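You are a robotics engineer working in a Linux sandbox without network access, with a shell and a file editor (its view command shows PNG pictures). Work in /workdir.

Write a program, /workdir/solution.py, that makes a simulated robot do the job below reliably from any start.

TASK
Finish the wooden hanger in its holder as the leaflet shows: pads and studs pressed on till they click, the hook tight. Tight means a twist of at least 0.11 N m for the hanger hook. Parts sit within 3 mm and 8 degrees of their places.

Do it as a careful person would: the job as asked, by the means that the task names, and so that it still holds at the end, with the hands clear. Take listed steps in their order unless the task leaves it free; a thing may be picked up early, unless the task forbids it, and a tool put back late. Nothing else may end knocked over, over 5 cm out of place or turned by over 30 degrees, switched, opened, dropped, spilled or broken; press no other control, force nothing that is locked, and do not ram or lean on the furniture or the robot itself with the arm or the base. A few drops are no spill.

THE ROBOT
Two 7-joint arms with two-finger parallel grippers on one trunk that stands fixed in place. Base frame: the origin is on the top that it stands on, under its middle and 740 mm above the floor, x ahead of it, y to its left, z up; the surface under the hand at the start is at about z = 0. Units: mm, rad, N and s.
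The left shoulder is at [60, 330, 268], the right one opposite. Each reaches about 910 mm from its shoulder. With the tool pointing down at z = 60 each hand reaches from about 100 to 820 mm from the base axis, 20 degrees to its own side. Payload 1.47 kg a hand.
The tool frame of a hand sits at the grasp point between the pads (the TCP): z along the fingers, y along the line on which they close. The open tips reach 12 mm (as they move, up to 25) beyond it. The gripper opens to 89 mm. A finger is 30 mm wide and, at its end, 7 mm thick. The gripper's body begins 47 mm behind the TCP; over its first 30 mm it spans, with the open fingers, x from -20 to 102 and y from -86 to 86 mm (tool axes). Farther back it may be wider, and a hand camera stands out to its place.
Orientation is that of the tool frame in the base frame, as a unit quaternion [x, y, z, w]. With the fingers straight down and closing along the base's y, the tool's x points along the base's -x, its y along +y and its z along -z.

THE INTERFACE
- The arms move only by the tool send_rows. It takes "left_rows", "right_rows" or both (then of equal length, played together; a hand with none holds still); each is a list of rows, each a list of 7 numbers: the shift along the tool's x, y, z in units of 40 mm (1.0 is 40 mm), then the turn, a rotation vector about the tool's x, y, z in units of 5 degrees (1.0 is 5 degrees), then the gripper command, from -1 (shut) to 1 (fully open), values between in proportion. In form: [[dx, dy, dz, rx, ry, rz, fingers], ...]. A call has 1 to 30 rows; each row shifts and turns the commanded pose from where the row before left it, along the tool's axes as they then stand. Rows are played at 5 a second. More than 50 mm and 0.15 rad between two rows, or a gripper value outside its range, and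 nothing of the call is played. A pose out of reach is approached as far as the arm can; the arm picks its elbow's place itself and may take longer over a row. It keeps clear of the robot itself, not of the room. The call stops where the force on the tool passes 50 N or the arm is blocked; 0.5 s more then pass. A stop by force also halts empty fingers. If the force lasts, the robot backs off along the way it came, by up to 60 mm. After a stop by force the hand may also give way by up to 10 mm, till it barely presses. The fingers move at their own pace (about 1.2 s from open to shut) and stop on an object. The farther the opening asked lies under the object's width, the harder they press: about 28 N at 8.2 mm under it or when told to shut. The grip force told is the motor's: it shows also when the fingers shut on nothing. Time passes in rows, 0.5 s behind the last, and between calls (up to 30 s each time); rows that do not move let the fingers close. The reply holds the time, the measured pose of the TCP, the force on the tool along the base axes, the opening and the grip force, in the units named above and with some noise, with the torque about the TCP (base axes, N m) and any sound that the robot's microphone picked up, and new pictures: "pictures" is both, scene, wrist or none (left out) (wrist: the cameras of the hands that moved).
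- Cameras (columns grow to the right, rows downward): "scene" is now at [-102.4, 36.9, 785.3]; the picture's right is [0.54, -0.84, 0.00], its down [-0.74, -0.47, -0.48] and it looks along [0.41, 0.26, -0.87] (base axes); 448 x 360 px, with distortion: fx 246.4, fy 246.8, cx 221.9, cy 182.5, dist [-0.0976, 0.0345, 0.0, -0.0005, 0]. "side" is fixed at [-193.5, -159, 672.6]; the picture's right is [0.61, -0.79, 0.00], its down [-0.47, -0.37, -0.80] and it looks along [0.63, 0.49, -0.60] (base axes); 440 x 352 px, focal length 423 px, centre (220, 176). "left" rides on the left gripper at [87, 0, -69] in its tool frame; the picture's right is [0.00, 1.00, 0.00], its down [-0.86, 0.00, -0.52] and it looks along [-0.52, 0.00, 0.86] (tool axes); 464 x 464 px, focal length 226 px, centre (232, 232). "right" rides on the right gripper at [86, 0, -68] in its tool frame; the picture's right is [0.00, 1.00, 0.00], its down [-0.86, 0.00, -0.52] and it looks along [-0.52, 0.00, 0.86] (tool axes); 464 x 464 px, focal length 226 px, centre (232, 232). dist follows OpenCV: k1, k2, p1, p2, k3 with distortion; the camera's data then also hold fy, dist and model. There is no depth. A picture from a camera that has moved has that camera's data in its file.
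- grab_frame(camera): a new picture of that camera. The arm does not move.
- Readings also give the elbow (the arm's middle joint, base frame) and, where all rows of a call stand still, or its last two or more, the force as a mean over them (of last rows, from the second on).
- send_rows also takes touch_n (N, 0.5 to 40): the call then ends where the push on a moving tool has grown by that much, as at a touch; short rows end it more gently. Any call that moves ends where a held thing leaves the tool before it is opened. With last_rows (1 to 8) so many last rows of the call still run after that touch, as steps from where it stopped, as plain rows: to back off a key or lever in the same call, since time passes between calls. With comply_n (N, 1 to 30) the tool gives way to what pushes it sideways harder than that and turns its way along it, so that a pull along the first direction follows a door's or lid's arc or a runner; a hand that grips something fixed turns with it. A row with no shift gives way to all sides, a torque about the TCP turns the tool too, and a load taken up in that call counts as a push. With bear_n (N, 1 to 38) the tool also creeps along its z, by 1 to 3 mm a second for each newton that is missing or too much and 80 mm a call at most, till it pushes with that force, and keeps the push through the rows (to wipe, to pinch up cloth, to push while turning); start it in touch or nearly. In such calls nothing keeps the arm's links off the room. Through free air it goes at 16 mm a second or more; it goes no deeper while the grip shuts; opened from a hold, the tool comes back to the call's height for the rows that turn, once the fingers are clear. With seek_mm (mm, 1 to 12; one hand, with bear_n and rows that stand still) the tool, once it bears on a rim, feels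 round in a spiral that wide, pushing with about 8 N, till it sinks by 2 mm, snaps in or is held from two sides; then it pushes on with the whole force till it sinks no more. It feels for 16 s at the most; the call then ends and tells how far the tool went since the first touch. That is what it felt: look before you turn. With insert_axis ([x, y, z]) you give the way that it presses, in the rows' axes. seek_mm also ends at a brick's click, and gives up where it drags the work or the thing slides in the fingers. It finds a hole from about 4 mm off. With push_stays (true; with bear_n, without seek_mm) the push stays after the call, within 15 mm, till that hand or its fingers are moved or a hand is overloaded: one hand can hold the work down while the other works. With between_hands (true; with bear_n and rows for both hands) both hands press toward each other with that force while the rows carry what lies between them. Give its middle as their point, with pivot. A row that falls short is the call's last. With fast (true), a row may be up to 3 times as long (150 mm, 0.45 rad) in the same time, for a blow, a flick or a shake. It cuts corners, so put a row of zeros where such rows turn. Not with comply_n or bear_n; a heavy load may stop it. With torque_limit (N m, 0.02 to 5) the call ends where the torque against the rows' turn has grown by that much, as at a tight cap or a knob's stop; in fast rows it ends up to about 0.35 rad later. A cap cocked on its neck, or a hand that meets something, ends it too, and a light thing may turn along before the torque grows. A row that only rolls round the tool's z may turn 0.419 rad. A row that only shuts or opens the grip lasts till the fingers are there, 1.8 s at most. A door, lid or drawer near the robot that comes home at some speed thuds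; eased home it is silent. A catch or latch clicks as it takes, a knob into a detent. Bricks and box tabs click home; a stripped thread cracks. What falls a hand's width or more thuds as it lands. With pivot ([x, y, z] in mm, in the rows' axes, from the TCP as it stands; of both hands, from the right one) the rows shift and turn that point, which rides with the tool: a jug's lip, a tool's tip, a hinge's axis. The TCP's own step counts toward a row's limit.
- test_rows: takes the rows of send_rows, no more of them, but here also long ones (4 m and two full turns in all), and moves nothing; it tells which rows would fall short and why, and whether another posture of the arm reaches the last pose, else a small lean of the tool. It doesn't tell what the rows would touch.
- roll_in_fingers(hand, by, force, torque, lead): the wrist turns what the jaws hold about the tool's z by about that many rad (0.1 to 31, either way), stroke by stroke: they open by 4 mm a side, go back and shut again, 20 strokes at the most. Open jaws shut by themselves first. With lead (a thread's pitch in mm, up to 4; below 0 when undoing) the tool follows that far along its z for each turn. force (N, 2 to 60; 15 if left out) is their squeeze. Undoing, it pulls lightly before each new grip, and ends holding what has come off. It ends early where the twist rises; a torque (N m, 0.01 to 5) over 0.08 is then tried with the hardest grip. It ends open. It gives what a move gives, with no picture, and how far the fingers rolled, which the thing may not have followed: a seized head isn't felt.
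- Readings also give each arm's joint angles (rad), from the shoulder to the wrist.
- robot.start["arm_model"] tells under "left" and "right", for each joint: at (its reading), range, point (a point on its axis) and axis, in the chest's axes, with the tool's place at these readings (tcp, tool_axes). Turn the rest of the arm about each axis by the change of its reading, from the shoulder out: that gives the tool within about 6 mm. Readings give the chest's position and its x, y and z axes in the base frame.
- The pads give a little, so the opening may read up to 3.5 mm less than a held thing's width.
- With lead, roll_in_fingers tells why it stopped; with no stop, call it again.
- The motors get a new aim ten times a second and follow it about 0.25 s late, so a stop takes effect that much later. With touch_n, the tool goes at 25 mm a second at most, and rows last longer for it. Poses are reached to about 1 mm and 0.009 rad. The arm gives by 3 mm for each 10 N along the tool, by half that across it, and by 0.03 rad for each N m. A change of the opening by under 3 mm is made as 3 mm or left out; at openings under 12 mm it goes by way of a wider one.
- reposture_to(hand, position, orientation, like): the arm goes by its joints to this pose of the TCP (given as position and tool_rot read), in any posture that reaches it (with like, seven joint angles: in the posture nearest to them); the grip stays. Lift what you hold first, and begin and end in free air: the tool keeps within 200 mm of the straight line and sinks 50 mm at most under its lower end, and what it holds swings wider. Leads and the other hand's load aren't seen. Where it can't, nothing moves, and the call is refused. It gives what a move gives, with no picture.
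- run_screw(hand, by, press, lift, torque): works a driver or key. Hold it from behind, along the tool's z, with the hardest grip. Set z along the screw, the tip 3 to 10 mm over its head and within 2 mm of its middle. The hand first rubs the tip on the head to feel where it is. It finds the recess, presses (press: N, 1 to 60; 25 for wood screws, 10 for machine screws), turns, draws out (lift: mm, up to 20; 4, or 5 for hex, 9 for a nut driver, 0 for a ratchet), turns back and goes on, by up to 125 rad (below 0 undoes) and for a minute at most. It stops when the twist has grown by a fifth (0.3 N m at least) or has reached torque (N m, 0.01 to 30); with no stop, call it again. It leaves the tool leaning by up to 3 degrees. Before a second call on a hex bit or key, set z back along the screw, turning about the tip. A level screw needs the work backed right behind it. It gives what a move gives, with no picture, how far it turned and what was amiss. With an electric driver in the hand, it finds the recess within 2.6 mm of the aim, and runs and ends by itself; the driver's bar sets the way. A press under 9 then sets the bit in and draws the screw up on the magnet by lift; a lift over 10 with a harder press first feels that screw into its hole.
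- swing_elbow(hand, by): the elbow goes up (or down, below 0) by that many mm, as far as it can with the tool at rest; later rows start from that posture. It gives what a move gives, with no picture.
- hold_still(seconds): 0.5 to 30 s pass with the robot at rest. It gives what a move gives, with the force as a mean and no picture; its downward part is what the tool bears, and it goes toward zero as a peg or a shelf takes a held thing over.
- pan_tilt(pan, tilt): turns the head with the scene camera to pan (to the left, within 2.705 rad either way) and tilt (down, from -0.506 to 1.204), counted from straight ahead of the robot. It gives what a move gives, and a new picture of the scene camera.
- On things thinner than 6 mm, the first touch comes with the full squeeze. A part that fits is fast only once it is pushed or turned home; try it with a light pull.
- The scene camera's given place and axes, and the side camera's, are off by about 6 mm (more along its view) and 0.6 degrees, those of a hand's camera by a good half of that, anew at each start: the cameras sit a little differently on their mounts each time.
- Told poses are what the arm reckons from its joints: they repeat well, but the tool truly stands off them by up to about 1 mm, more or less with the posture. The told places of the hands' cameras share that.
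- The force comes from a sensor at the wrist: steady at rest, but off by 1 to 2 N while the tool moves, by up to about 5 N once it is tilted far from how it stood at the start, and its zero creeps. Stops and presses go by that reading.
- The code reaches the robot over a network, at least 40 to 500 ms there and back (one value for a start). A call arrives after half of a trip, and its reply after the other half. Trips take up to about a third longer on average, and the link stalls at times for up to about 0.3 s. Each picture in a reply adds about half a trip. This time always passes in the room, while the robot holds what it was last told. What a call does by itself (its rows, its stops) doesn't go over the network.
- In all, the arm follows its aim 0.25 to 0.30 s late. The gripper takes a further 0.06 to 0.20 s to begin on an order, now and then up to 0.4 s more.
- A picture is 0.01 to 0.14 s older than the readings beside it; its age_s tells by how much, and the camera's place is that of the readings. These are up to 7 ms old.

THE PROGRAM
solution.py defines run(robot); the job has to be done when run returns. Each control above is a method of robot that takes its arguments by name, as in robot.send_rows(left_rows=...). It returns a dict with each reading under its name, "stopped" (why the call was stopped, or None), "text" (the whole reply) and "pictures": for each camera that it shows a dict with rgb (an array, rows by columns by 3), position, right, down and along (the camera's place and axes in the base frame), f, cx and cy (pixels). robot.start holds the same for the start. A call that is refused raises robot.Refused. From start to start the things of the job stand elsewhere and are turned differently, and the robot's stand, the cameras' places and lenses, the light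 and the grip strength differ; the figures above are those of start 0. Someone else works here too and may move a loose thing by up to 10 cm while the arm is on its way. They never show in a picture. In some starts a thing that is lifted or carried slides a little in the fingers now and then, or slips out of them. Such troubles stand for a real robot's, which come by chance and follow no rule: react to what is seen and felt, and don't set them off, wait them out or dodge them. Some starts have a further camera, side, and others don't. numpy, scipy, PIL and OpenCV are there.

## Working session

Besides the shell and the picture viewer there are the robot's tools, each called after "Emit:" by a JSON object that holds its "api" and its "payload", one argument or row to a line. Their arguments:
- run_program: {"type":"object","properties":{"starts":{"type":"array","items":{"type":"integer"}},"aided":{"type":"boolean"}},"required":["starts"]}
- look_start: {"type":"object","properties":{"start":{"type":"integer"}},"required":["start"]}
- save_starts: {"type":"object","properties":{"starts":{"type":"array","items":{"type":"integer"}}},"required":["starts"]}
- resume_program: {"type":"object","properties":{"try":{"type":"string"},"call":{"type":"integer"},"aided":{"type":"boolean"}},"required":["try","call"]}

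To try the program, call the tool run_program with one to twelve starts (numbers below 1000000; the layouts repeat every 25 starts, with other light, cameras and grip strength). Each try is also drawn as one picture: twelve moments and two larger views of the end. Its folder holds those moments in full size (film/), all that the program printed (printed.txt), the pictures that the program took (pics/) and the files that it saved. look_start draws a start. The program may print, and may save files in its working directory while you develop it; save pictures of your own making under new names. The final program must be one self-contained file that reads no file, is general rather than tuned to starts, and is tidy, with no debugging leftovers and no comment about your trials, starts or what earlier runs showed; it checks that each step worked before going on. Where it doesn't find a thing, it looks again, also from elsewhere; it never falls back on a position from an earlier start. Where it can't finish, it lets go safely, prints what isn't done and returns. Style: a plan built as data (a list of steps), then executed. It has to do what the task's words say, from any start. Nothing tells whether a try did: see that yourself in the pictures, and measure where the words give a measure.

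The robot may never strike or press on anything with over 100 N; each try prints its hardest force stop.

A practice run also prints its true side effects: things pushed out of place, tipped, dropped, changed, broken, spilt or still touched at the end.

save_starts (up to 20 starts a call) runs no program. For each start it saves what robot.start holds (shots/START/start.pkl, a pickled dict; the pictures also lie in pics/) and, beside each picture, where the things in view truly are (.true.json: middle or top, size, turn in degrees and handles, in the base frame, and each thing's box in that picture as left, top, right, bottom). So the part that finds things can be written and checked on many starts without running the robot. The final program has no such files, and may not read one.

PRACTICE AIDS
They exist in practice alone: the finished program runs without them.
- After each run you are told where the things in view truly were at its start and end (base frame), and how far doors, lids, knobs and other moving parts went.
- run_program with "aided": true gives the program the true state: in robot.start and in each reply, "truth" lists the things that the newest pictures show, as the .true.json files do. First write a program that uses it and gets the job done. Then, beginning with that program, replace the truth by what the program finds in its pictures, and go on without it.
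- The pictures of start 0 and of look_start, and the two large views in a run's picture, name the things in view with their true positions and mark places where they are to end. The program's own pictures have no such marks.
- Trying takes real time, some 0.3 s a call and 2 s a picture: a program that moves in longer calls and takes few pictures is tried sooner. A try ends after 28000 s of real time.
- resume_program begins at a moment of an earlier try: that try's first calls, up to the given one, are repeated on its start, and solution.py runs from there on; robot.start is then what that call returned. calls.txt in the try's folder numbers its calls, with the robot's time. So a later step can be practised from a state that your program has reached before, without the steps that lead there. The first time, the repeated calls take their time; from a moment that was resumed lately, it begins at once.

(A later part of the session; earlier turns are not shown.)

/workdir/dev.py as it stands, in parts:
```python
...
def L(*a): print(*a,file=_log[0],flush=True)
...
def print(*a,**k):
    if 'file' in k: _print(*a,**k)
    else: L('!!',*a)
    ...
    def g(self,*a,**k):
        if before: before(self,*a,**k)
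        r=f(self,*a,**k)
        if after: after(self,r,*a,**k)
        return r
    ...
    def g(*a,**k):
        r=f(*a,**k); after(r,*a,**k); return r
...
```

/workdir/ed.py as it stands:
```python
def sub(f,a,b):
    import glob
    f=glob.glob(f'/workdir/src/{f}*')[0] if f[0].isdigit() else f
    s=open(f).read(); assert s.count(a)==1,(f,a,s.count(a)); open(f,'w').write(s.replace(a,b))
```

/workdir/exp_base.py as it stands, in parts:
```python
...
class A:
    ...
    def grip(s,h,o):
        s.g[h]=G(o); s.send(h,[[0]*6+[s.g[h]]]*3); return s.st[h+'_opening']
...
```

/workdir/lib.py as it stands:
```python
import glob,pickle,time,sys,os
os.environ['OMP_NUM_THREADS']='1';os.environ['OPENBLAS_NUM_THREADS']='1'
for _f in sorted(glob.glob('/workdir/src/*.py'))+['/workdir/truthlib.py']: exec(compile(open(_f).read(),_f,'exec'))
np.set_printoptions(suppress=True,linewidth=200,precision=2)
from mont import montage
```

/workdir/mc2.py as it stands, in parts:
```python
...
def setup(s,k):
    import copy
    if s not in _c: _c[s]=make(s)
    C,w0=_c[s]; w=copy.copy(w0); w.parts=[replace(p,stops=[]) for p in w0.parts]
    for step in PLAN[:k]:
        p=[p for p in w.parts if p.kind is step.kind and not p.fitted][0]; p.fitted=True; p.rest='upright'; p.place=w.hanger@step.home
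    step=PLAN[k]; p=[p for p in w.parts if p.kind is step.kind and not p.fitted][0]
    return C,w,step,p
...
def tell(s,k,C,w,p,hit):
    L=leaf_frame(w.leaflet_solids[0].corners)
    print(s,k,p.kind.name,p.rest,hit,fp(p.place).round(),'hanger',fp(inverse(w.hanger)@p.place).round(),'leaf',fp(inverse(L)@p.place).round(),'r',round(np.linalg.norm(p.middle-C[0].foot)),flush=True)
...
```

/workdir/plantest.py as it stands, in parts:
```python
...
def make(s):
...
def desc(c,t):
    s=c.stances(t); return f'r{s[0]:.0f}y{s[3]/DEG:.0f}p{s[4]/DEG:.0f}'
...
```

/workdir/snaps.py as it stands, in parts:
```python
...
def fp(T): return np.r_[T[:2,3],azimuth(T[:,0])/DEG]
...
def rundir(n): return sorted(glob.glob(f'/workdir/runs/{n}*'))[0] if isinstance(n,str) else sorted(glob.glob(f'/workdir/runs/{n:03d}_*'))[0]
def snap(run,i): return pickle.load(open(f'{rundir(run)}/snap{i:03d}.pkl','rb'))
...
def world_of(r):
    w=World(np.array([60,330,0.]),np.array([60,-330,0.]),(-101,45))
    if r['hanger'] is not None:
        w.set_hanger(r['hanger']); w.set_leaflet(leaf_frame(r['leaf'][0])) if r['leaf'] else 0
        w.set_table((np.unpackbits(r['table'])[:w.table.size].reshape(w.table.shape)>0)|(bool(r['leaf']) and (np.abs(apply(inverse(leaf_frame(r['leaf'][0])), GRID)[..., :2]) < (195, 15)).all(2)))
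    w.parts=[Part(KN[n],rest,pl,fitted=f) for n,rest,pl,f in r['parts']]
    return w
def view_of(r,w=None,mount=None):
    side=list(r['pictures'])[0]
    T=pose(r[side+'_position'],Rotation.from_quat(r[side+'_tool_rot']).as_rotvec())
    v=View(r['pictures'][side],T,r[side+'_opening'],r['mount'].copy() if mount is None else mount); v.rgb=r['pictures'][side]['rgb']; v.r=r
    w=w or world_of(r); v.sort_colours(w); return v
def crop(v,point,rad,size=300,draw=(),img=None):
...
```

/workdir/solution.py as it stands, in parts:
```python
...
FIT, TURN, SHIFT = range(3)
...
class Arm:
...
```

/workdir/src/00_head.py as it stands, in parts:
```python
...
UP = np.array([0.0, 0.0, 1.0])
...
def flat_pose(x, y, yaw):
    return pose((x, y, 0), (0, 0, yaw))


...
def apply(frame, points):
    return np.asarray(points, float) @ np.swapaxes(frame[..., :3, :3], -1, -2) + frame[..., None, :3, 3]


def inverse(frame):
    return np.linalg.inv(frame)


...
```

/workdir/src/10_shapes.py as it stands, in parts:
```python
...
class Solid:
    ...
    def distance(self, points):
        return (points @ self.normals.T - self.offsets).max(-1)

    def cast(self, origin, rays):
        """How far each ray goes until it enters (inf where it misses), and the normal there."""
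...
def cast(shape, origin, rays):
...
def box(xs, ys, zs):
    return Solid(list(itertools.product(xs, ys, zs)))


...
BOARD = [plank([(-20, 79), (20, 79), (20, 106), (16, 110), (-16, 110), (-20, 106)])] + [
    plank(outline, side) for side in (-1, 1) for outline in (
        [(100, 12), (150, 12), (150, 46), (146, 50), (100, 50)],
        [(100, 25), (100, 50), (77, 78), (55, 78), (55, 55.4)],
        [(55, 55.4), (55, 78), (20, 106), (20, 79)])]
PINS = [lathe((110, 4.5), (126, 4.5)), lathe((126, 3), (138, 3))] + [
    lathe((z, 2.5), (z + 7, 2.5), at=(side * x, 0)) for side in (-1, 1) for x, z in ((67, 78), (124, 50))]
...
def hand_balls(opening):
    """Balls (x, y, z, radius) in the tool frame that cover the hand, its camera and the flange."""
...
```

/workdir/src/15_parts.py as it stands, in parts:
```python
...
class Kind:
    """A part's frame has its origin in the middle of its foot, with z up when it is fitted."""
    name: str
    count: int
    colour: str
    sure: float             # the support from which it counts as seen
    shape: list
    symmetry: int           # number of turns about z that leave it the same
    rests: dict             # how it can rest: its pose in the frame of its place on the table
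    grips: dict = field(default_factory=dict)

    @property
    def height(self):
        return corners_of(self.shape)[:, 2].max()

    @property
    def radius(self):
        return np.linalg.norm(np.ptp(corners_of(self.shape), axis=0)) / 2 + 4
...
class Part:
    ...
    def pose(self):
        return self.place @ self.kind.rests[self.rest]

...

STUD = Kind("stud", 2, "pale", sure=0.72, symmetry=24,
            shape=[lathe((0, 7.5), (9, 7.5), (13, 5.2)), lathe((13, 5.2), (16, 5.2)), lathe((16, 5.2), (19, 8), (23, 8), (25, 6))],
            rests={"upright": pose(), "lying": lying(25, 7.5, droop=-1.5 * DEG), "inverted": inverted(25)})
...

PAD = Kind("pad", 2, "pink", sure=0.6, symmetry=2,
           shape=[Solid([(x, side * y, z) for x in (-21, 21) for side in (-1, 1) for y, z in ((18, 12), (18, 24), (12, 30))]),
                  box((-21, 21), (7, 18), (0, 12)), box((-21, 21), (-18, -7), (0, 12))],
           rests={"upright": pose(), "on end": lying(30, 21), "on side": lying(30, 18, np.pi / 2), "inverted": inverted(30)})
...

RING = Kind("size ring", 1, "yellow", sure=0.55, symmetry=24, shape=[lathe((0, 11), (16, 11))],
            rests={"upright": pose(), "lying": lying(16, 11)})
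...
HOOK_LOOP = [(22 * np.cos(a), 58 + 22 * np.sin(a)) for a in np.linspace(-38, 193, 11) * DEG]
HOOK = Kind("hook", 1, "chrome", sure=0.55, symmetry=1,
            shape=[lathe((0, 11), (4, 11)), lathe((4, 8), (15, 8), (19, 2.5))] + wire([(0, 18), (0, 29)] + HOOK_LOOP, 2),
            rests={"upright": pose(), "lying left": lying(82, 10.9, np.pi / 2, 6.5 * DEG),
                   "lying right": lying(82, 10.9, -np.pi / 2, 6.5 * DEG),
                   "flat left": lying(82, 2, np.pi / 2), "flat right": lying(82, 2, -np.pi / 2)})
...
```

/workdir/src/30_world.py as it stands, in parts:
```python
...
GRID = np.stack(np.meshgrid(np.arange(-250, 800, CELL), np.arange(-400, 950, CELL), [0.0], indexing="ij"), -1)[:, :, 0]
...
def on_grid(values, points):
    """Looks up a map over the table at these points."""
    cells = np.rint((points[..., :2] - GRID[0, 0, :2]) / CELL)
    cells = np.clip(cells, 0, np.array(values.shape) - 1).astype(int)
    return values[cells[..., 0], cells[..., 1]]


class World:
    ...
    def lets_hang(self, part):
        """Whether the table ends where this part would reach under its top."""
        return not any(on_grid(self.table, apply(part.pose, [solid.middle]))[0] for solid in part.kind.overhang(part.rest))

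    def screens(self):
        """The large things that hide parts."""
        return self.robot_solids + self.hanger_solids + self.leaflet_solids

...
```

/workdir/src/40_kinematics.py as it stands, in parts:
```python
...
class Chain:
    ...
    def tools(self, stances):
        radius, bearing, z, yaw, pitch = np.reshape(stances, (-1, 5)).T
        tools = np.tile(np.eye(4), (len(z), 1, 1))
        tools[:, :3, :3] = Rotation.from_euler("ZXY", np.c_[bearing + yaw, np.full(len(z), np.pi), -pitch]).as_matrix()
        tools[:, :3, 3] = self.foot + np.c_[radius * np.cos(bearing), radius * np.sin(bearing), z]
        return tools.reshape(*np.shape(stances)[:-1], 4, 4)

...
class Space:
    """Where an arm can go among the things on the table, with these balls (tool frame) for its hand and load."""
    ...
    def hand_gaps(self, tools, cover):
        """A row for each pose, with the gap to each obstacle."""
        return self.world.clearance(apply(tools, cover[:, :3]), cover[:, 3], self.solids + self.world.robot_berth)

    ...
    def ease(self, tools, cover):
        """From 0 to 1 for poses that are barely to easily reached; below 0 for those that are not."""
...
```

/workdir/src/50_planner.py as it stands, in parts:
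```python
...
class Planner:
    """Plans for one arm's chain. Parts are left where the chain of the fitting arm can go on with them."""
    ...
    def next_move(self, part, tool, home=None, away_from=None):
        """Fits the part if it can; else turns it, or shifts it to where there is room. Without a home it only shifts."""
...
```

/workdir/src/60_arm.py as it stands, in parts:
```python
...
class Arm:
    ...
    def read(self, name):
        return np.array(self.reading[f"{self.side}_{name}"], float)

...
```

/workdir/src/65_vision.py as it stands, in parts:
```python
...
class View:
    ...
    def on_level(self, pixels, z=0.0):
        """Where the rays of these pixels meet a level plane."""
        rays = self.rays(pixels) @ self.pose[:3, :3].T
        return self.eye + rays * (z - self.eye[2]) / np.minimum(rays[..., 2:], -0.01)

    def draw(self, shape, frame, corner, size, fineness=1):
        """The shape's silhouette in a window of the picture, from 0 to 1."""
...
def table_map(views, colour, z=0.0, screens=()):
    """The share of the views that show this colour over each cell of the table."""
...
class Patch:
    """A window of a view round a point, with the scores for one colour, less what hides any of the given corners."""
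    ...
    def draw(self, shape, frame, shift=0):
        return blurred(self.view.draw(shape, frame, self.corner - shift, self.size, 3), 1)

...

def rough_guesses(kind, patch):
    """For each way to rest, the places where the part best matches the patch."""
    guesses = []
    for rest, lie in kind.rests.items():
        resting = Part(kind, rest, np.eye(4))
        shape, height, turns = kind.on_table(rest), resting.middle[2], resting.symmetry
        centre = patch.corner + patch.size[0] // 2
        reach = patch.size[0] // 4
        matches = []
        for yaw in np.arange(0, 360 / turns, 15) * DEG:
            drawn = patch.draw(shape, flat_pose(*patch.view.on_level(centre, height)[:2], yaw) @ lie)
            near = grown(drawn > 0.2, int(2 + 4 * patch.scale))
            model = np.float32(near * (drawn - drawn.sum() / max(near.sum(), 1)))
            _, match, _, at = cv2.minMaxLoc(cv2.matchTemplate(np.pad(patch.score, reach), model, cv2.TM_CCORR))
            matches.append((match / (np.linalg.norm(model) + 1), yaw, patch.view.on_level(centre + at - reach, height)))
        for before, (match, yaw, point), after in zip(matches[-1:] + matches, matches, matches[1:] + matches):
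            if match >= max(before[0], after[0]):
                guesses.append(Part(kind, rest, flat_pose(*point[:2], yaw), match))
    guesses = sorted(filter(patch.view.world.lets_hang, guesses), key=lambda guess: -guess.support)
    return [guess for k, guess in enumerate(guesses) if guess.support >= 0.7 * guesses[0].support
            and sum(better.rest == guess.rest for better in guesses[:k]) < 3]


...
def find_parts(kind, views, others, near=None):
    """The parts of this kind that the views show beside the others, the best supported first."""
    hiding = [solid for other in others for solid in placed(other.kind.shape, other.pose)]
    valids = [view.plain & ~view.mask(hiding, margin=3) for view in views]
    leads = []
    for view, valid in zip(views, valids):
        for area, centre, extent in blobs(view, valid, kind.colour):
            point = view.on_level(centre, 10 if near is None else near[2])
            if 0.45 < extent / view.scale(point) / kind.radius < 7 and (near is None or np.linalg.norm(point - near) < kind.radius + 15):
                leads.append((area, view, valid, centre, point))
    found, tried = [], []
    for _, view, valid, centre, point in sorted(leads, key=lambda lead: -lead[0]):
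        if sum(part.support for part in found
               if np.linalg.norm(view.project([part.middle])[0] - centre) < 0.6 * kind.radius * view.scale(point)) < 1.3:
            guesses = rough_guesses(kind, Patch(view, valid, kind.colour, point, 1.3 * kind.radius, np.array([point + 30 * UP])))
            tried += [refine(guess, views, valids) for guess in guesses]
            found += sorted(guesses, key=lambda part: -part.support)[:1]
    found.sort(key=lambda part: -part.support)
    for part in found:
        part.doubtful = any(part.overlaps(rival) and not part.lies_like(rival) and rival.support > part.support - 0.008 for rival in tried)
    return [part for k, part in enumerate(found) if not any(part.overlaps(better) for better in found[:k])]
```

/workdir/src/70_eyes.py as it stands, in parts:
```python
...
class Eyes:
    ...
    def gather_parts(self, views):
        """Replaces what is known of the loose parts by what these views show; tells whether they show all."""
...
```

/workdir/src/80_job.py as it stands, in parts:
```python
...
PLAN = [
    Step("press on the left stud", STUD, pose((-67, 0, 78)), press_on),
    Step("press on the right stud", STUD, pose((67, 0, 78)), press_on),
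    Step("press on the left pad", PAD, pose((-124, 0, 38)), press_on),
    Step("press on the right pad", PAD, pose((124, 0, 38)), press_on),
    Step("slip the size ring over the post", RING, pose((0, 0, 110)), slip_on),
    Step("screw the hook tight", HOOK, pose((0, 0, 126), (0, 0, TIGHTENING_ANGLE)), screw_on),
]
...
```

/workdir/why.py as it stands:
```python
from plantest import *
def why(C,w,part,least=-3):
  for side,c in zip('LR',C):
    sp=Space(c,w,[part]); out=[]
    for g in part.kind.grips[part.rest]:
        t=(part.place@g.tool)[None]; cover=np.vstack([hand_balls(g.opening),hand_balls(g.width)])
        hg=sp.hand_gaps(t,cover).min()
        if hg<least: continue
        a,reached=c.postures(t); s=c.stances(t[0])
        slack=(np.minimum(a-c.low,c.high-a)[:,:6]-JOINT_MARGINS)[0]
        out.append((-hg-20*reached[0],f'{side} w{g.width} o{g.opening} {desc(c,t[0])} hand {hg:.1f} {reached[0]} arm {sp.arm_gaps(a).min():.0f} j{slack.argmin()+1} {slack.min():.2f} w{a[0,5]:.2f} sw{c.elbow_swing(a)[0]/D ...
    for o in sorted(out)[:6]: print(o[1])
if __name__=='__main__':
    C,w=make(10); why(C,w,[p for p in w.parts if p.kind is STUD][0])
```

```bash
cd /workdir && cat > t6.py <<'E'
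from mc2 import *
for a,i in [(1,42),(2,14),(2,39),(2,50),(2,40),(1,17),(1,51),(1,78),(2,81),(1,30)]:
    s,k,rest,place,hit=pickle.load(open(f'/tmp/bad2_{a}.pkl','rb'))[i]
    C,w,step,p=setup(s,k); p.rest,p.place=rest,place; tell(s,k,C,w,p,hit)
    sp=Space(C[0],w,[p]); out=[]; gs=[g for g in p.kind.grips[rest] if g.opening-g.width!=18 or g.width==12]
    for wd,op in {(g.width,g.opening) for g in gs}:
        al=[g for g in gs if (g.width,g.opening)==(wd,op)]; T=place@np.array([g.tool for g in al]); cover=np.vstack([hand_balls(op),hand_balls(wd)])
        G=sp.hand_gaps(T,cover)
        for j in np.argsort(-G.min(1))[:3]:
            sol=(sp.solids+w.robot_berth+[None])[G[j].argmin()]
            b=cover[(sol.distance(apply(T[j],cover[:,:3]))-cover[:,3]).argmin()].round() if sol else None
            out.append((-G[j].min(),f'   w{wd} o{op} {desc(C[0],T[j])} gap {G[j].min():.1f} solid {G[j].argmin()} ball {b} ease {sp.ease(T[j][None],cover)}'))
    for o in sorted(out)[:3]: print(o[1])
E
python3 t6.py
```

```text
17 5 hook lying left holder [250. 455.  97.] hanger [-94. -59. 175.] leaf [-155. -184.  178.] r 228
   w12 o30 r204y114p-0 gap 8.4 solid 19 ball [  0.  51. -48.  11.] ease [-1.]
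   w12 o30 r208y141p-0 gap 6.1 solid 3 ball [-41.   0. -95.  24.] ease [-1.]
   w12 o30 r214y-18p-0 gap 4.0 solid 22 ball [ 94.   0. -84.  24.] ease [-0.01]
9 5 hook lying right holder [272. 394.  15.] hanger [  8. -78. 102.] leaf [  15. -153.  103.] r 222
   w12 o30 r188y66p-0 gap 10.0 solid 0 ball [  0.  58. -53.  11.] ease [-1.]
   w12 o30 r193y-141p-0 gap 10.0 solid 0 ball [-15. -33. -95.  24.] ease [-1.]
   w12 o30 r193y39p-0 gap 10.0 solid 0 ball [ 15.  33. -95.  24.] ease [-1.]
10 5 hook lying left leaf [337. 420. -42.] hanger [39. 85. 33.] leaf [ 18. -29.  32.] r 291
   w48 o58 r283y-63p-0 gap -0.6 solid 16 ball [ 14. -32.  19.   4.] ease [-0.06]
   w12 o30 r275y23p-0 gap -2.3 solid 16 ball [ 94.   0. -84.  24.] ease [-0.23]
   w48 o58 r283y117p-0 gap -4.7 solid 22 ball [ 94.   0. -84.  24.] ease [-0.47]
16 5 hook lying right leaf [492. 290.  40.] hanger [ 45.  82. 131.] leaf [ 29. -35. 135.] r 434
   w12 o30 r415y-21p-0 gap -1.1 solid 16 ball [ 94.   0. -84.  24.] ease [-0.11]
   w48 o58 r422y-133p-0 gap -2.2 solid 13 ball [14. 32. 19.  4.] ease [-0.22]
   w48 o58 r422y47p-0 gap -2.2 solid 13 ball [-14. -32.  19.   4.] ease [-0.22]
10 5 hook lying right None [ 151.  464. -152.] hanger [-51. -85. -77.] leaf [ -74. -197.  -78.] r 162
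   w22 o30 r142y148p-23 gap -1.8 solid 24 ball [ 94.   0. -84.  24.] ease [-0.18]
   w12 o30 r194y108p-0 gap -2.1 solid 13 ball [-14.  18.  23.   4.] ease [-0.21]
   w48 o58 r177y155p-0 gap -2.2 solid 24 ball [ 94.   0. -84.  24.] ease [-0.22]
20 0 stud lying leaf [484. 385. 129.] hanger [ -22.  117. -138.] leaf [ -29.  -12. -139.] r 427
   w27 o35 r417y-25p-15 gap -0.1 solid 16 ball [ 94.   0. -84.  24.] ease [-0.01]
   w24 o32 r416y143p-0 gap -0.3 solid 16 ball [-14.  20.  22.   4.] ease [-0.03]
   w27 o35 r421y155p-8 gap -0.6 solid 16 ball [-14.  21.  22.   4.] ease [-0.06]
19 1 stud lying leaf-off [493. 364. -86.] hanger [60. 96.  5.] leaf [-12.  -9.  13.] r 435
   w25 o33 r421y180p-0 gap 0.0 solid 16 ball [-14. -20.  22.   4.] ease [-1.42]
   w25 o33 r421y180p8 gap -1.1 solid 11 ball [ 94.   0. -84.  24.] ease [-1.42]
   w25 o33 r424y180p-0 gap -2.1 solid 16 ball [-14. -20.  22.   4.] ease [-1.42]
18 4 size ring upright holder [442. 359.  20.] hanger [-34.  47. 112.] leaf [-132.  -45.  113.] r 383
   w22 o30 r396y166p-0 gap 4.9 solid 13 ball [ 14. -18.  23.   4.] ease [-0.02]
   w22 o30 r398y166p-8 gap 4.2 solid 13 ball [ 14. -18.  23.   4.] ease [-0.03]
   w22 o30 r397y-179p-0 gap 2.9 solid 0 ball [ 94.   0. -84.  24.] ease [-1.36]
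14 0 stud lying part [414. 475. -92.] hanger [-77. -54.   7.] leaf [-131. -145.    6.] r 383
   w16 o24 r388y-116p-45 gap -0.8 solid 10 ball [  0. -53. -49.  11.] ease [-0.08]
   w16 o24 r389y64p8 gap -1.3 solid 13 ball [ 6. 20. 11.  6.] ease [-0.13]
   w16 o24 r389y-116p-8 gap -1.3 solid 13 ball [ -6. -20.  11.   6.] ease [-0.13]
10 1 stud lying None [188. 413.  20.] hanger [  7. -61.  96.] leaf [ -15. -174.   95.] r 153
   w24 o32 r157y-34p-0 gap -1.9 solid 19 ball [-14.  20.  22.   4.] ease [-0.19]
   w21 o29 r157y-23p-0 gap -2.2 solid 8 ball [  55.    0. -112.   12.] ease [-0.22]
   w21 o29 r153y-1p-0 gap -2.6 solid 8 ball [  55.    0. -112.   12.] ease [-0.26]
```

```bash
cd /workdir && cat > e.py <<'E'
from ed import sub
sub('10','''HOLDER = [box((-160, 160), (-35, 35), (0, 12))] + [box((-70, 70), (6.5 * side, 22.5 * side), (12, 50)) for side in (-1, 1)]
''','''LEDGE = 12.0                # the top of the holder's plate
HOLDER = [box((-160, 160), (-35, 35), (0, LEDGE))] + [box((-70, 70), (6.5 * side, 22.5 * side), (LEDGE, 50)) for side in (-1, 1)]
''')
sub('30','''    def lets_hang(self, part):
        """Whether the table ends where this part would reach under its top."""
        return not any(on_grid(self.table, apply(part.pose, [solid.middle]))[0] for solid in part.kind.overhang(part.rest))
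''','''    def off_holder(self, points):
        """How far these points lie beside the holder's plate."""
        return self.hanger_solids[len(BOARD + PINS)].distance(points * (1, 1, 0))

    def lets_rest(self, part):
        """Whether the part lies at the level of what is under it, and the table ends where it would reach under its top."""
        overhang = [apply(part.pose, [solid.middle])[0] for solid in part.kind.overhang(part.rest)]
        level = LEDGE * (self.off_holder(part.middle) < 0)
        return abs(part.place[2, 3] - level) < 1 and not any(on_grid(self.table, point) for point in overhang)
''')
sub('65','world.hanger_solids[len(BOARD + PINS)].distance(GRID) < 15','world.off_holder(GRID) < 15')
sub('65','''table_map(views, "brown", 12), table_map(views, "wood", 12)''','''table_map(views, "brown", LEDGE), table_map(views, "wood", LEDGE)''')
sub('65','''            matches.append((match / (np.linalg.norm(model) + 1), yaw, patch.view.on_level(centre + at - reach, height)))
        for before, (match, yaw, point), after in zip(matches[-1:] + matches, matches, matches[1:] + matches):
            if match >= max(before[0], after[0]):
                guesses.append(Part(kind, rest, flat_pose(*point[:2], yaw), match))
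    guesses = sorted(filter(patch.view.world.lets_hang, guesses), key=lambda guess: -guess.support)
''','''            matches.append((match / (np.linalg.norm(model) + 1), yaw, centre + at - reach))
        for before, (match, yaw, pixel), after in zip(matches[-1:] + matches, matches, matches[1:] + matches):
            if match >= max(before[0], after[0]):
                guesses += [Part(kind, rest, pose(patch.view.on_level(pixel, level + height) - height * UP, (0, 0, yaw)), match)
                            for level in (0, LEDGE)]
    guesses = sorted(filter(patch.view.world.lets_rest, guesses), key=lambda guess: -guess.support)
''')
sub('65','not world.lets_hang(part)','not world.lets_rest(part)')
sub('70','''            costs += 1.5 * (cast(self.world.screens(), point + aside, rays)[0] < choices[:, 2] * distance)
''','''            costs += 1.5 * (cast(self.world.screens(), point + aside, rays)[0] < choices[:, 2] * distance)
            costs += 1.5 * (cast(self.world.leaflet_solids + self.world.robot_solids, point + aside + 8 * UP, -rays)[0] < 60)
''')
sub('70','''        Glare can hide it from one side, so one view that does not show it is left out.
        """
        blind = []
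        while len(blind) < 2:
''','''        Glare or a like background can hide it from some sides, so a few views that do not show it are left out.
        """
        blind = []
        while len(blind) < (3 if part.views else 2):
''')
sub('80','MOVES_PER_STEP = 16','MOVES_PER_STEP = 24')
E
python3 e.py && cat > t7.py <<'E'
# false positives on the ledge in surveys and close views
from snaps import *
import re
for d in sorted(glob.glob('runs/03[12]_*'))[int(sys.argv[1])::2]:
    run=d[5:]; out=[]
    P=[l for l in open(d+'/log.txt') if l.startswith('parts')][:3]
    for l in P:
        idx=eval(re.findall(r'\[[^\]]*\]',l)[0]); r=snap(run,idx[-1]+1); w=world_of(r)
        V=[view_of(snap(run,i),w,r['mount']) for i in idx]
        for k in (STUD,RING,PAD,HOOK):
            for tag,vs in (('S',V),('1',V[-1:]),('1',V[2:3])):
                f=[p for p in find_parts(k,vs,w.parts) if p.place[2,3]>1][:1]
                if f and f[0].support>0.4: out.append(f'{tag}{k.name[:4]} {f[0].rest[:3]} {fp(inverse(w.hanger)@f[0].place)[:2].round()} {f[0].support:.2f}')
    print(run,*out,flush=True)
E
(python3 t7.py 0 > p1.txt & python3 t7.py 1 > p2.txt; wait; cat p1.txt p2.txt)
```

```text
Still running in the background as job /tmp/bash_jobs.1000/1773b4962a3c (pid 7208).
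```

```bash
cd /workdir && cat p1.txt p2.txt | cut -c1-420; cat /tmp/bash_jobs.1000/1773b4962a3c/stderr | tail -5
```

```text
031_start25
031_start27
031_start29 1stud inv [125. -26.] 0.43
031_start31
031_start33
031_start35
032_start35
032_start38
032_start40 1stud upr [123. -26.] 0.44
032_start42 1stud upr [124. -27.] 0.43
032_start44 1stud upr [125. -25.] 0.48
032_start46
031_start26 1stud inv [-122.  -27.] 0.46
031_start28
031_start30
031_start32 1stud upr [-122.  -29.] 0.42
031_start34 Sstud upr [124. -27.] 0.40 1stud upr [124. -26.] 0.55
031_start36 1stud upr [-124.  -28.] 0.43 1stud upr [-125.  -25.] 0.43
032_start37 1stud upr [-123.  -25.] 0.43
032_start39
032_start41
032_start43
032_start45
032_start47
```

```bash
cd /workdir && cat > stress.py <<'E'

# ======================= practice only: lets parts fall near the hanger to exercise the recovery
_rng=[None]; _drops={}
_drive=Arm.drive
def _dropping(self,poses):
    j=_job[0]; ld=j and j.worker.load
    if _rng[0] is None: _rng[0]=np.random.default_rng(int(abs(self.robot.start['pictures']['scene']['position'][0])*1000)+SEED)
    if self.side=='left' and self.held and ld and ld.grip.purpose==FIT and _drops.get(ld.part.kind.name,0)<2 and _rng[0].random()<0.8:
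        P=np.array(poses)[:,:3,3]; loc=apply(inverse(j.world.hanger),P); near=np.flatnonzero((abs(loc[:,0])<200)&(abs(loc[:,1])<80))
        if len(near):
            _drops[ld.part.kind.name]=_drops.get(ld.part.kind.name,0)+1
            k=int(_rng[0].choice(near)); _drive(self,poses[:k+1]); held,self.held=self.held,0
            self.asked=held+14; self.rest(3); L('  DROP',ld.part.kind.name,loc[k]); self.asked,self.held=0,held; self.rest(8)
    return _drive(self,poses)
Arm.drive=_dropping
SEED=1
E
cat > build.sh <<'E'
#!/bin/bash
cd /workdir; if [ "$1" = final ]; then cat src/*.py > solution.py; elif [ "$1" = stress ]; then cat src/*.py dev.py stress.py > solution.py; else cat src/*.py dev.py > solution.py; fi; python3 solution.py
E
./build.sh stress && (python3 plantest.py 0 1 2 3 4 5 6 7 8 9 10 11 12 > p1.txt & python3 plantest.py 13 14 15 16 17 18 19 20 21 22 23 24 > p2.txt; wait; cat p1.txt p2.txt)
```

```text
0 stud>310,55 T T pad>345,370 hook>310,160 T 5
1 stud>310,55 T stud>310,90 T pad>345,405 hook>275,90 T 5
2 stud>310,125 T stud>310,90 T hook>310,300 T 4
3 T stud>310,160 T pad>310,230 4
4 stud>345,195 T stud>310,125 T T 3
5 T stud>205,55 T pad>240,90 hook>345,20 T 4
6 stud>205,650 T T hook>310,545 T 2
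7 stud(r354y-5p-0w28e0.4)>345,125 T stud>345,55 T pad>345,335 pad>275,160 hook>345,230 T 8
8 stud>170,125 T stud>275,55 T hook>275,90 T 3
9 stud>275,90 T stud>310,160 T pad>310,195 pad(r118y27p30w42e0.3)>310,195 T hook>310,160 T 7
10 Rstud(r149y6p-0w29e0.4)>345,230 T stud>240,125 T pad(r119y-106p-52w36e0.3)>345,195 pad>-145,510 hook>345,195 T 16
11 T T T 1
12 stud>310,55 T stud>275,55 T pad>240,125 T 6
13 stud>380,125 T stud>240,160 T pad>310,230 pad>310,265 T 8
14 stud(r364y-35p-8w21e0.4)>275,475 T T T 2
15 stud>415,125 T stud>275,160 T pad>275,125 ring>310,125 hook>240,125 T 7
16 stud(r326y-12p-0w16e0.2)>415,125 T stud>240,125 T pad>310,230 pad>170,90 hook>310,125 T 6
17 stud>345,125 T stud>240,90 T pad>345,160 pad>205,90 hook>345,125 T 7
18 stud>275,195 T T pad>275,160 hook>380,90 T 4
19 T stud>310,125 T pad>275,510 pad>310,230 hook>310,160 T 6
20 T T pad>275,475 pad>205,545 5
21 T stud>275,90 T pad>275,160 pad>170,90 hook>310,90 T 7
22 stud>380,160 T T pad>275,475 pad>275,160 hook>345,90 T 6
23 stud>275,195 T stud>275,195 T pad>275,160 ring>310,160 hook>345,90 T 7
24 T stud>135,580 T pad>205,545 pad>310,265 hook(r303y-142p8w22e0.2)>170,580 T 6
```

Emit:
{"api": "run_program", "payload": {
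  "starts": [45,48],
  "aided": true
}}

```text
start 45: the program ran to its end; ended at 2698 s after 1157 calls; force stops 0; side effects: none; picture: runs/033_start45/film.png
truly, at the start (base frame, mm): size ring middle [460.0, 559.0, 8.0], turned -156.0 degrees; shoulder pad middle [232.0, 456.0, 15.0], turned -49.0 degrees; strap stud middle [159.0, 205.0, 8.0], turned 60.0 degrees; shoulder pad middle [137.0, 394.0, 15.0], turned 119.0 degrees; strap stud middle [397.0, 109.0, 8.0], turned 109.0 degrees; hanger hook middle [315.0, 331.0, 41.0], turned 12.0 degrees; small blue t-shirt middle [347.0, -161.0, 24.0], its own corners (two of the hem, then the upper outer ends) [[331.0, -138.0, 2.0], [292.0, -91.0, 3.0], [313.0, -83.0, 4.0], [401.0, -208.0, 1.0]], the middle of its top edge [361.0, -42.0, 2.0], 26% lying open; small wooden hanger middle [366.0, 368.0, 75.0], turned -93.0 degrees; hanger leaflet middle [589.0, 353.0, 133.0], turned -92.0 degrees
truly, at the end (base frame, mm): size ring middle [460.0, 559.0, 8.0], turned -156.0 degrees; shoulder pad middle [232.0, 456.0, 15.0], turned -49.0 degrees; strap stud middle [347.0, 429.0, 63.0], turned 168.0 degrees; shoulder pad middle [137.0, 394.0, 15.0], turned 119.0 degrees; strap stud middle [369.0, 434.0, 91.0], turned -76.0 degrees; hanger hook middle [315.0, 331.0, 41.0], turned 12.0 degrees; folded orange t-shirt middle [301.0, -501.0, 30.0], turned -92.0 degrees; folded white t-shirt middle [308.0, -507.0, 10.0], turned -95.0 degrees; small blue t-shirt middle [347.0, -161.0, 24.0], its own corners (two of the hem, then the upper outer ends) [[331.0, -138.0, 2.0], [292.0, -91.0, 3.0], [313.0, -83.0, 4.0], [401.0, -208.0, 1.0]], the middle of its top edge [361.0, -42.0, 2.0],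 26% lying open

start 48: the program ran to its end; ended at 2764 s after 1278 calls; force stops 0; side effects: none; picture: runs/033_start48/film.png
truly, at the start (base frame, mm): size ring middle [194.0, 303.0, 8.0], turned 147.0 degrees; shoulder pad middle [117.0, 461.0, 15.0], turned 1.0 degrees; strap stud middle [260.0, 456.0, 8.0], turned -116.0 degrees; shoulder pad middle [292.0, 270.0, 15.0], turned 94.0 degrees; strap stud middle [185.0, 537.0, 8.0], turned 106.0 degrees; hanger hook middle [343.0, 494.0, 7.0], turned -37.0 degrees; hanger leaflet middle [565.0, 209.0, 133.0], turned -97.0 degrees; small wooden hanger middle [388.0, 348.0, 75.0], turned -94.0 degrees; small blue t-shirt middle [366.0, -181.0, 24.0], its own corners (two of the hem, then the upper outer ends) [[350.0, -158.0, 2.0], [311.0, -111.0, 3.0], [333.0, -103.0, 4.0], [419.0, -229.0, 1.0]], the middle of its top edge [381.0, -62.0, 2.0], 26% lying open
truly, at the end (base frame, mm): size ring middle [194.0, 303.0, 8.0], turned 147.0 degrees; shoulder pad middle [116.0, 460.0, 15.0], turned 0.0 degrees; strap stud middle [393.0, 414.0, 91.0], turned 154.0 degrees; shoulder pad middle [292.0, 270.0, 15.0], turned 94.0 degrees; strap stud middle [370.0, 412.0, 63.0], turned -176.0 degrees; hanger hook middle [343.0, 494.0, 7.0], turned -37.0 degrees; folded orange t-shirt middle [318.0, -520.0, 30.0], turned -92.0 degrees; folded white t-shirt middle [324.0, -527.0, 10.0], turned -95.0 degrees; small blue t-shirt middle [366.0, -181.0, 24.0], its own corners (two of the hem, then the upper outer ends) [[350.0, -158.0, 2.0], [311.0, -111.0, 3.0], [333.0, -103.0, 4.0], [419.0, -229.0, 1.0]], the middle of its top edge [381.0, -62.0, 2.0], 26% lying open
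```

```bash
cd /workdir && for s in 45 48; do grep -n "DROP" -A3 runs/033_start$s/log.txt | cut -c1-150; done; cat > t3.py <<'E'
from snaps import *
from PIL import Image
rows=[]
for run,c in (('033_start45',(347,429,63.)),('033_start48',(370,412,63.))):
    import re
    L=open(rundir(run)+'/log.txt').read(); i0=int(re.findall(r'see \[(\d+)',L[L.rindex('DROP'):])[0]); ims=[]
    for i in range(i0,i0+6):
        r=snap(run,i); w=world_of(r); v=view_of(r,w); ims.append(crop(v,np.array(c),60,250))
    print(apply(inverse(w.hanger),[c]),[t for t in r['truth'] if 'stud' in t['name']])
    rows.append(np.hstack(ims))
Image.fromarray(np.vstack(rows)).save('v/a.png')
E
python3 t3.py
```

```text
33:  DROP stud [-58.7 -20.6 163. ]
34-!! press on the left stud: the part slipped out of the fingers
35-  slip at [348.6 428.6 161.4] r305b19z161y68p-0
36- see [20] False blind ([347.0, 429.0, 63.0], 168.0, 0)
--
48:  DROP stud [124.3  79.2 115.3]
49-!! press on the left stud: the part slipped out of the fingers
50-  slip at [436.7 240.4 114.9] r387b-13z115y101p0
51- see [29] False blind ([437.0, 240.0, 13.0], 90.0, 0)
13:  DROP stud [-54.3 -39.5 163. ]
14-!! press on the left stud: the part slipped out of the fingers
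15-  slip at [351.1 404.4 162. ] r301b14z162y72p-0
16- see [20] False blind ([152.0, 471.0, 8.0], -134.0, 87)
--
31:  DROP stud [-60.7 -19.7 163. ]
32-!! press on the left stud: the part slipped out of the fingers
33-  slip at [370.9 410.  160.3] r321b14z160y72p0
34- see [32] False blind ([370.0, 412.0, 63.0], -176.0, 0)
[[-59.31 -21.85  63.  ]] [{'name': 'strap stud', 'centre': [347.0, 429.0, 63.0], 'size': [16.0, 16.0, 25.0], 'yaw': 168.0, 'tilt': 0, 'foot_top_z': [50.0, 75.0]}, {'name': 'strap stud', 'centre': [369.0, 436.0, 145.0], 'size': [16.0, 16.0, 25.0], 'yaw': -74.0, 'tilt': 0, 'foot_top_z': [133.0, 158.0]}]
[[-63.   -21.91  63.  ]] [{'name': 'strap stud', 'centre': [152.0, 471.0, 8.0], 'size': [16.0, 16.0, 25.0], 'yaw': -134.0, 'tilt': 87, 'foot_top_z': [-3.0, 19.0]}, {'name': 'strap stud', 'centre': [370.0, 412.0, 63.0], 'size': [16.0, 16.0, 25.0], 'yaw': -176.0, 'tilt': 0, 'foot_top_z': [50.0, 75.0]}]
```

View /workdir/v/a.png

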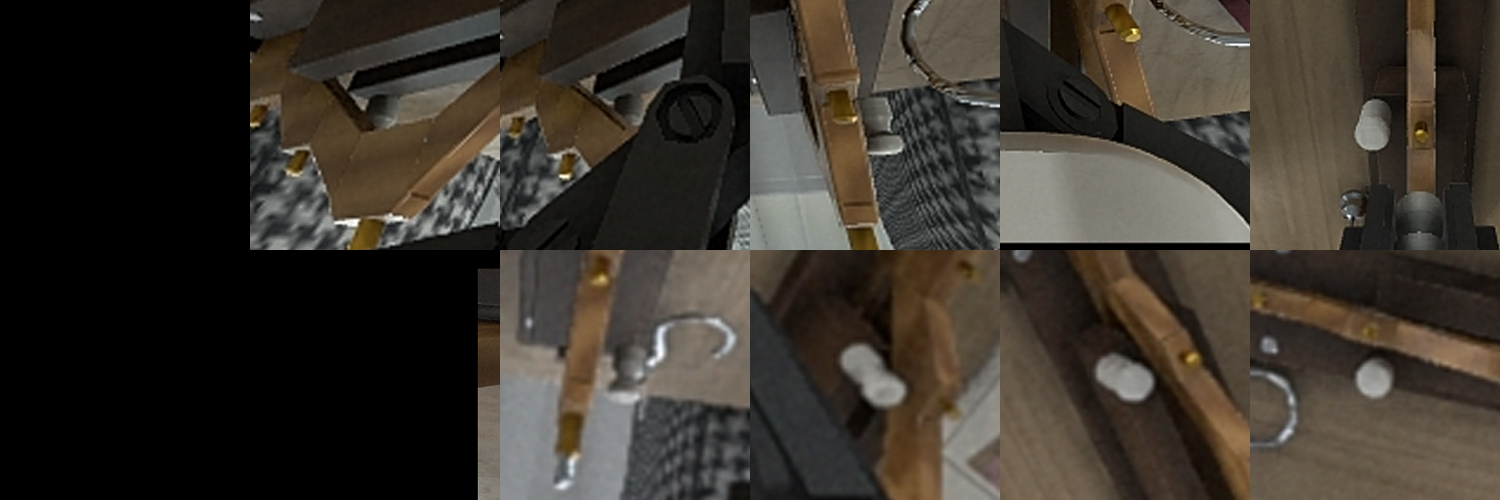

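```bash
cd /workdir && cat > e.py <<'E'
from ed import sub
sub('10','''LEDGE = 12.0                # the top of the holder's plate
HOLDER = [box((-160, 160), (-35, 35), (0, LEDGE))] + [box((-70, 70), (6.5 * side, 22.5 * side), (LEDGE, 50)) for side in (-1, 1)]
''','''PLATE_TOP, JAWS_TOP = 12.0, 50.0
HOLDER = [box((-160, 160), (-35, 35), (0, PLATE_TOP))] + [
    box((-70, 70), (6.5 * side, 22.5 * side), (PLATE_TOP, JAWS_TOP)) for side in (-1, 1)]
''')
sub('65','''table_map(views, "brown", LEDGE), table_map(views, "wood", LEDGE)''','''table_map(views, "brown", PLATE_TOP), table_map(views, "wood", PLATE_TOP)''')
s=open('src/30_world.py').read(); a=s.index('    def off_holder'); b=s.index('    def screens')
open('src/30_world.py','w').write(s[:a]+'''    def off_hanger(self, points):
        """How far these points are from the hanger in its holder."""
        return np.min([solid.distance(points) for solid in self.hanger_solids], axis=0)

    def lets_rest(self, part, slack):
        """Whether something bears the part, it is not inside the hanger, and the table ends where it would reach under its top."""
        borne = part.place[2, 3] < 1 or self.off_hanger(part.place[:3, 3]) < slack
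        sunk = any(on_grid(self.table, apply(part.pose, [solid.middle]))[0] for solid in part.kind.overhang(part.rest))
        return borne and not sunk and self.off_hanger(part.corners + 3 * UP).min() > -slack

'''+s[b:])
sub('65','world.off_holder(GRID) < 15','world.off_hanger(GRID) < 15')
sub('65','''def rough_guesses(kind, patch):
    """For each way to rest, the places where the part best matches the patch."""''','''def rough_guesses(kind, patch, level):
    """For each way to rest at this level, the places where the part best matches the patch."""''')
sub('65','''            drawn = patch.draw(shape, flat_pose(*patch.view.on_level(centre, height)[:2], yaw) @ lie)
''','''            drawn = patch.draw(shape, pose(patch.view.on_level(centre, level + height) - height * UP, (0, 0, yaw)) @ lie)
''')
sub('65','yaw, centre + at - reach))','yaw, patch.view.on_level(centre + at - reach, level + height)))')
sub('65','(match, yaw, pixel), after','(match, yaw, point), after')
sub('65','''                guesses += [Part(kind, rest, pose(patch.view.on_level(pixel, level + height) - height * UP, (0, 0, yaw)), match)
                            for level in (0, LEDGE)]
    guesses = sorted(filter(patch.view.world.lets_rest, guesses), key=lambda guess: -guess.support)
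''','''                guesses.append(Part(kind, rest, pose(point - height * UP, (0, 0, yaw)), match))
    guesses = sorted((guess for guess in guesses if patch.view.world.lets_rest(guess, 12)), key=lambda guess: -guess.support)
''')
sub('65','''    if not world.lets_rest(part) or any(solid.distance(part.corners + 3 * UP).min() < -5 for solid in world.hanger_solids):
''','''    if not world.lets_rest(part, 5):
''')
sub('65','''            guesses = rough_guesses(kind, Patch(view, valid, kind.colour, point, 1.3 * kind.radius, np.array([point + 30 * UP])))
''','''            guesses = []
            for level in (0, PLATE_TOP, JAWS_TOP, kind.seat):
                point = view.on_level(centre, level + 10)
                if not level or view.world.off_hanger(point) < kind.radius:
                    patch = Patch(view, valid, kind.colour, point, 1.3 * kind.radius, np.array([point + 30 * UP]))
                    guesses += rough_guesses(kind, patch, level)
''')
sub('65','''    """The parts of this kind that the views show beside the others, the best supported first."""''','''    """The parts of this kind that the views show beside the others, the best supported first.

    One that fell may also have come to rest on the holder, or loosely on its seat.
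    """''')
sub('15','''    symmetry: int           # number of turns about z that leave it the same
''','''    symmetry: int           # number of turns about z that leave it the same
    seat: float             # the height of its foot when it is fitted
''')
sub('15','sure=0.72, symmetry=24,','sure=0.72, symmetry=24, seat=78,')
sub('15','sure=0.6, symmetry=2,','sure=0.6, symmetry=2, seat=38,')
sub('15','sure=0.55, symmetry=24,','sure=0.55, symmetry=24, seat=110,')
sub('15','sure=0.55, symmetry=1,','sure=0.55, symmetry=1, seat=126,')
s=open('src/80_job.py').read()
s=s.replace('0, 78))','0, STUD.seat))').replace('0, 38))','0, PAD.seat))').replace('0, 110))','0, RING.seat))').replace('(0, 0, 126)','(0, 0, HOOK.seat)')
open('src/80_job.py','w').write(s)
sub('t7.py',"'runs/03[12]_*'","'runs/03[23]_*'")
sub('t7.py',"{fp(inverse(w.hanger)@f[0].place)[:2].round()}","{(inverse(w.hanger)@f[0].place)[:3,3].round()}")
sub('t7.py',"[:3]\n","[:2]\n")
sub('t7.py',"out=[]","out=[]; t0=time.time()")
sub('t7.py',"print(run,*out,","print(run,round(time.time()-t0),*out,")
E
python3 e.py && grep -n "seat" src/80_job.py | tail -7; (timeout 560 python3 t7.py 0 > p1.txt & timeout 560 python3 t7.py 1 > p2.txt; wait; cat p1.txt p2.txt| cut -c1-420)
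```

```text
147:TIGHTENING_ANGLE = 10 * DEG  # from seated to tight
228:    Step("press on the left stud", STUD, pose((-67, 0, STUD.seat)), press_on),
229:    Step("press on the right stud", STUD, pose((67, 0, STUD.seat)), press_on),
230:    Step("press on the left pad", PAD, pose((-124, 0, PAD.seat)), press_on),
231:    Step("press on the right pad", PAD, pose((124, 0, PAD.seat)), press_on),
232:    Step("slip the size ring over the post", RING, pose((0, 0, RING.seat)), slip_on),
233:    Step("screw the hook tight", HOOK, pose((0, 0, HOOK.seat), (0, 0, TIGHTENING_ANGLE)), screw_on),
032_start35 87
032_start38 72
032_start40 138 1stud inv [123. -26.  12.] 0.44
032_start42 66 1stud upr [124. -27.  12.] 0.43
032_start44 110 1stud upr [125. -25.  12.] 0.48
032_start46 81
032_start37 91 1stud upr [-125.  -25.   12.] 0.43
032_start39 88
032_start41 98
032_start43 112
032_start45 147
```

```bash
cd /workdir && cat > t4.py <<'E'
from why import *
import re
for run in sys.argv[1:]:
    l=[l for l in open(rundir(run)+'/log.txt') if l.startswith('parts')][-1]
    idx=eval(re.findall(r'\[[^\]]*\]',l)[0]); r=snap(run,idx[-1]); w=world_of(r); V=[view_of(snap(run,i),w,r['mount']) for i in idx]
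    e=Eyes.__new__(Eyes); e.world=w; t0=time.time(); e.gather_parts(V); print(time.time()-t0)
    C,_=make(int(run.split('start')[1])%25)
    for p in w.parts:
        print(p.kind.name,p.rest,p.place[:3,3],round(p.support,2),p.fitted)
        if p.place[2,3]>1 and not p.fitted:
            m=Planner(C[0],C[0],w).next_move(p,C[0].tools(np.array([300,0,300,0,0])),w.hanger@PLAN[1].home); print(m and (m.grip.purpose,desc(C[0],m.pick),fp(m.target)))
E
python3 t4.py 033_start45 033_start48; ./build.sh stress
```

```text
55.099754095077515
stud upright [369.24 435.49  78.  ] 0.0 True
pad upright [136.4  394.17   0.  ] 0.94 False
pad upright [231.53 457.09   0.  ] 0.93 False
size ring upright [459.25 559.63   0.  ] 0.85 False
stud upright [345.79 429.71  50.  ] 0.88 False
(2, 'r295y-18p-8', array([275., 510., -45.]))
hook upright [312.75 331.55   0.  ] 0.73 False
65.84841656684875
stud upright [392.12 414.62  78.  ] 0.0 True
pad upright [116.09 460.66   0.  ] 0.94 False
pad upright [291.13 270.51   0.  ] 0.93 False
size ring upright [193.96 303.3    0.  ] 0.85 False
stud upright [368.9  412.09  50.  ] 0.89 False
(2, 'r311y-28p-8', array([485., 510., -15.]))
hook lying right [342.17 494.39  -0.  ] 0.78 False
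```

```bash
cd /workdir && cat > t8.py <<'E'
from why import *
import re,lib
run='033_start48'
l=[l for l in open(rundir(run)+'/log.txt') if l.startswith('parts')][-1]
idx=eval(re.findall(r'\[[^\]]*\]',l)[0]); r=snap(run,idx[-1]); w=world_of(r); V=[view_of(snap(run,i),w,r['mount']) for i in idx]
S={}
def wr(n,key):
    f=getattr(lib,n)
    def g(*a):
        t=time.time(); r=f(*a); s=S.setdefault((n,*key(*a)),[0,0]); s[0]+=1; s[1]+=time.time()-t; return r
    setattr(lib,n,g)
wr('rough_guesses',lambda k,p,l:(k.name,l)); 
R=[]
f0=lib.refine
def rf(p,*a):
    m=p.support; f0(p,*a); R.append((p.kind.name,m,p.support)); return p
lib.refine=rf
wr('refine',lambda p,*a:(p.kind.name,round(p.place[2,3])))
e=Eyes.__new__(Eyes); e.world=w; e.gather_parts(V)
for k,v in S.items(): print(k,v[0],round(v[1],1))
E
python3 t8.py
```

```text
('rough_guesses', 'pad', 0) 58 3.0
('refine', 'pad', 0) 593 5.2
('rough_guesses', 'pad', 12.0) 54 2.8
('rough_guesses', 'pad', 50.0) 48 2.7
('rough_guesses', 'pad', 38) 51 2.8
('refine', 'pad', 12) 560 5.1
('refine', 'pad', 38) 355 3.6
('refine', 'pad', 50) 223 2.8
('rough_guesses', 'size ring', 0) 20 0.1
('refine', 'size ring', 0) 63 0.4
('rough_guesses', 'size ring', 12.0) 16 0.1
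('rough_guesses', 'size ring', 50.0) 17 0.1
('rough_guesses', 'size ring', 110) 7 0.1
('refine', 'size ring', 12) 51 0.3
('refine', 'size ring', 50) 56 0.4
('refine', 'size ring', 110) 20 0.2
('rough_guesses', 'stud', 0) 86 1.2
('rough_guesses', 'stud', 12.0) 44 0.7
('refine', 'stud', 0) 369 5.7
('refine', 'stud', 12) 165 2.5
('rough_guesses', 'stud', 50.0) 26 0.4
('refine', 'stud', 50) 66 1.0
('rough_guesses', 'stud', 78) 15 0.2
('refine', 'stud', 78) 34 0.3
('rough_guesses', 'hook', 0) 35 5.5
('rough_guesses', 'hook', 12.0) 9 1.4
('rough_guesses', 'hook', 50.0) 9 1.5
('refine', 'hook', 0) 278 9.5
('refine', 'hook', 12) 50 2.8
('refine', 'hook', 50) 24 0.6
('rough_guesses', 'hook', 126) 2 0.4
('refine', 'hook', 126) 4 0.1
```

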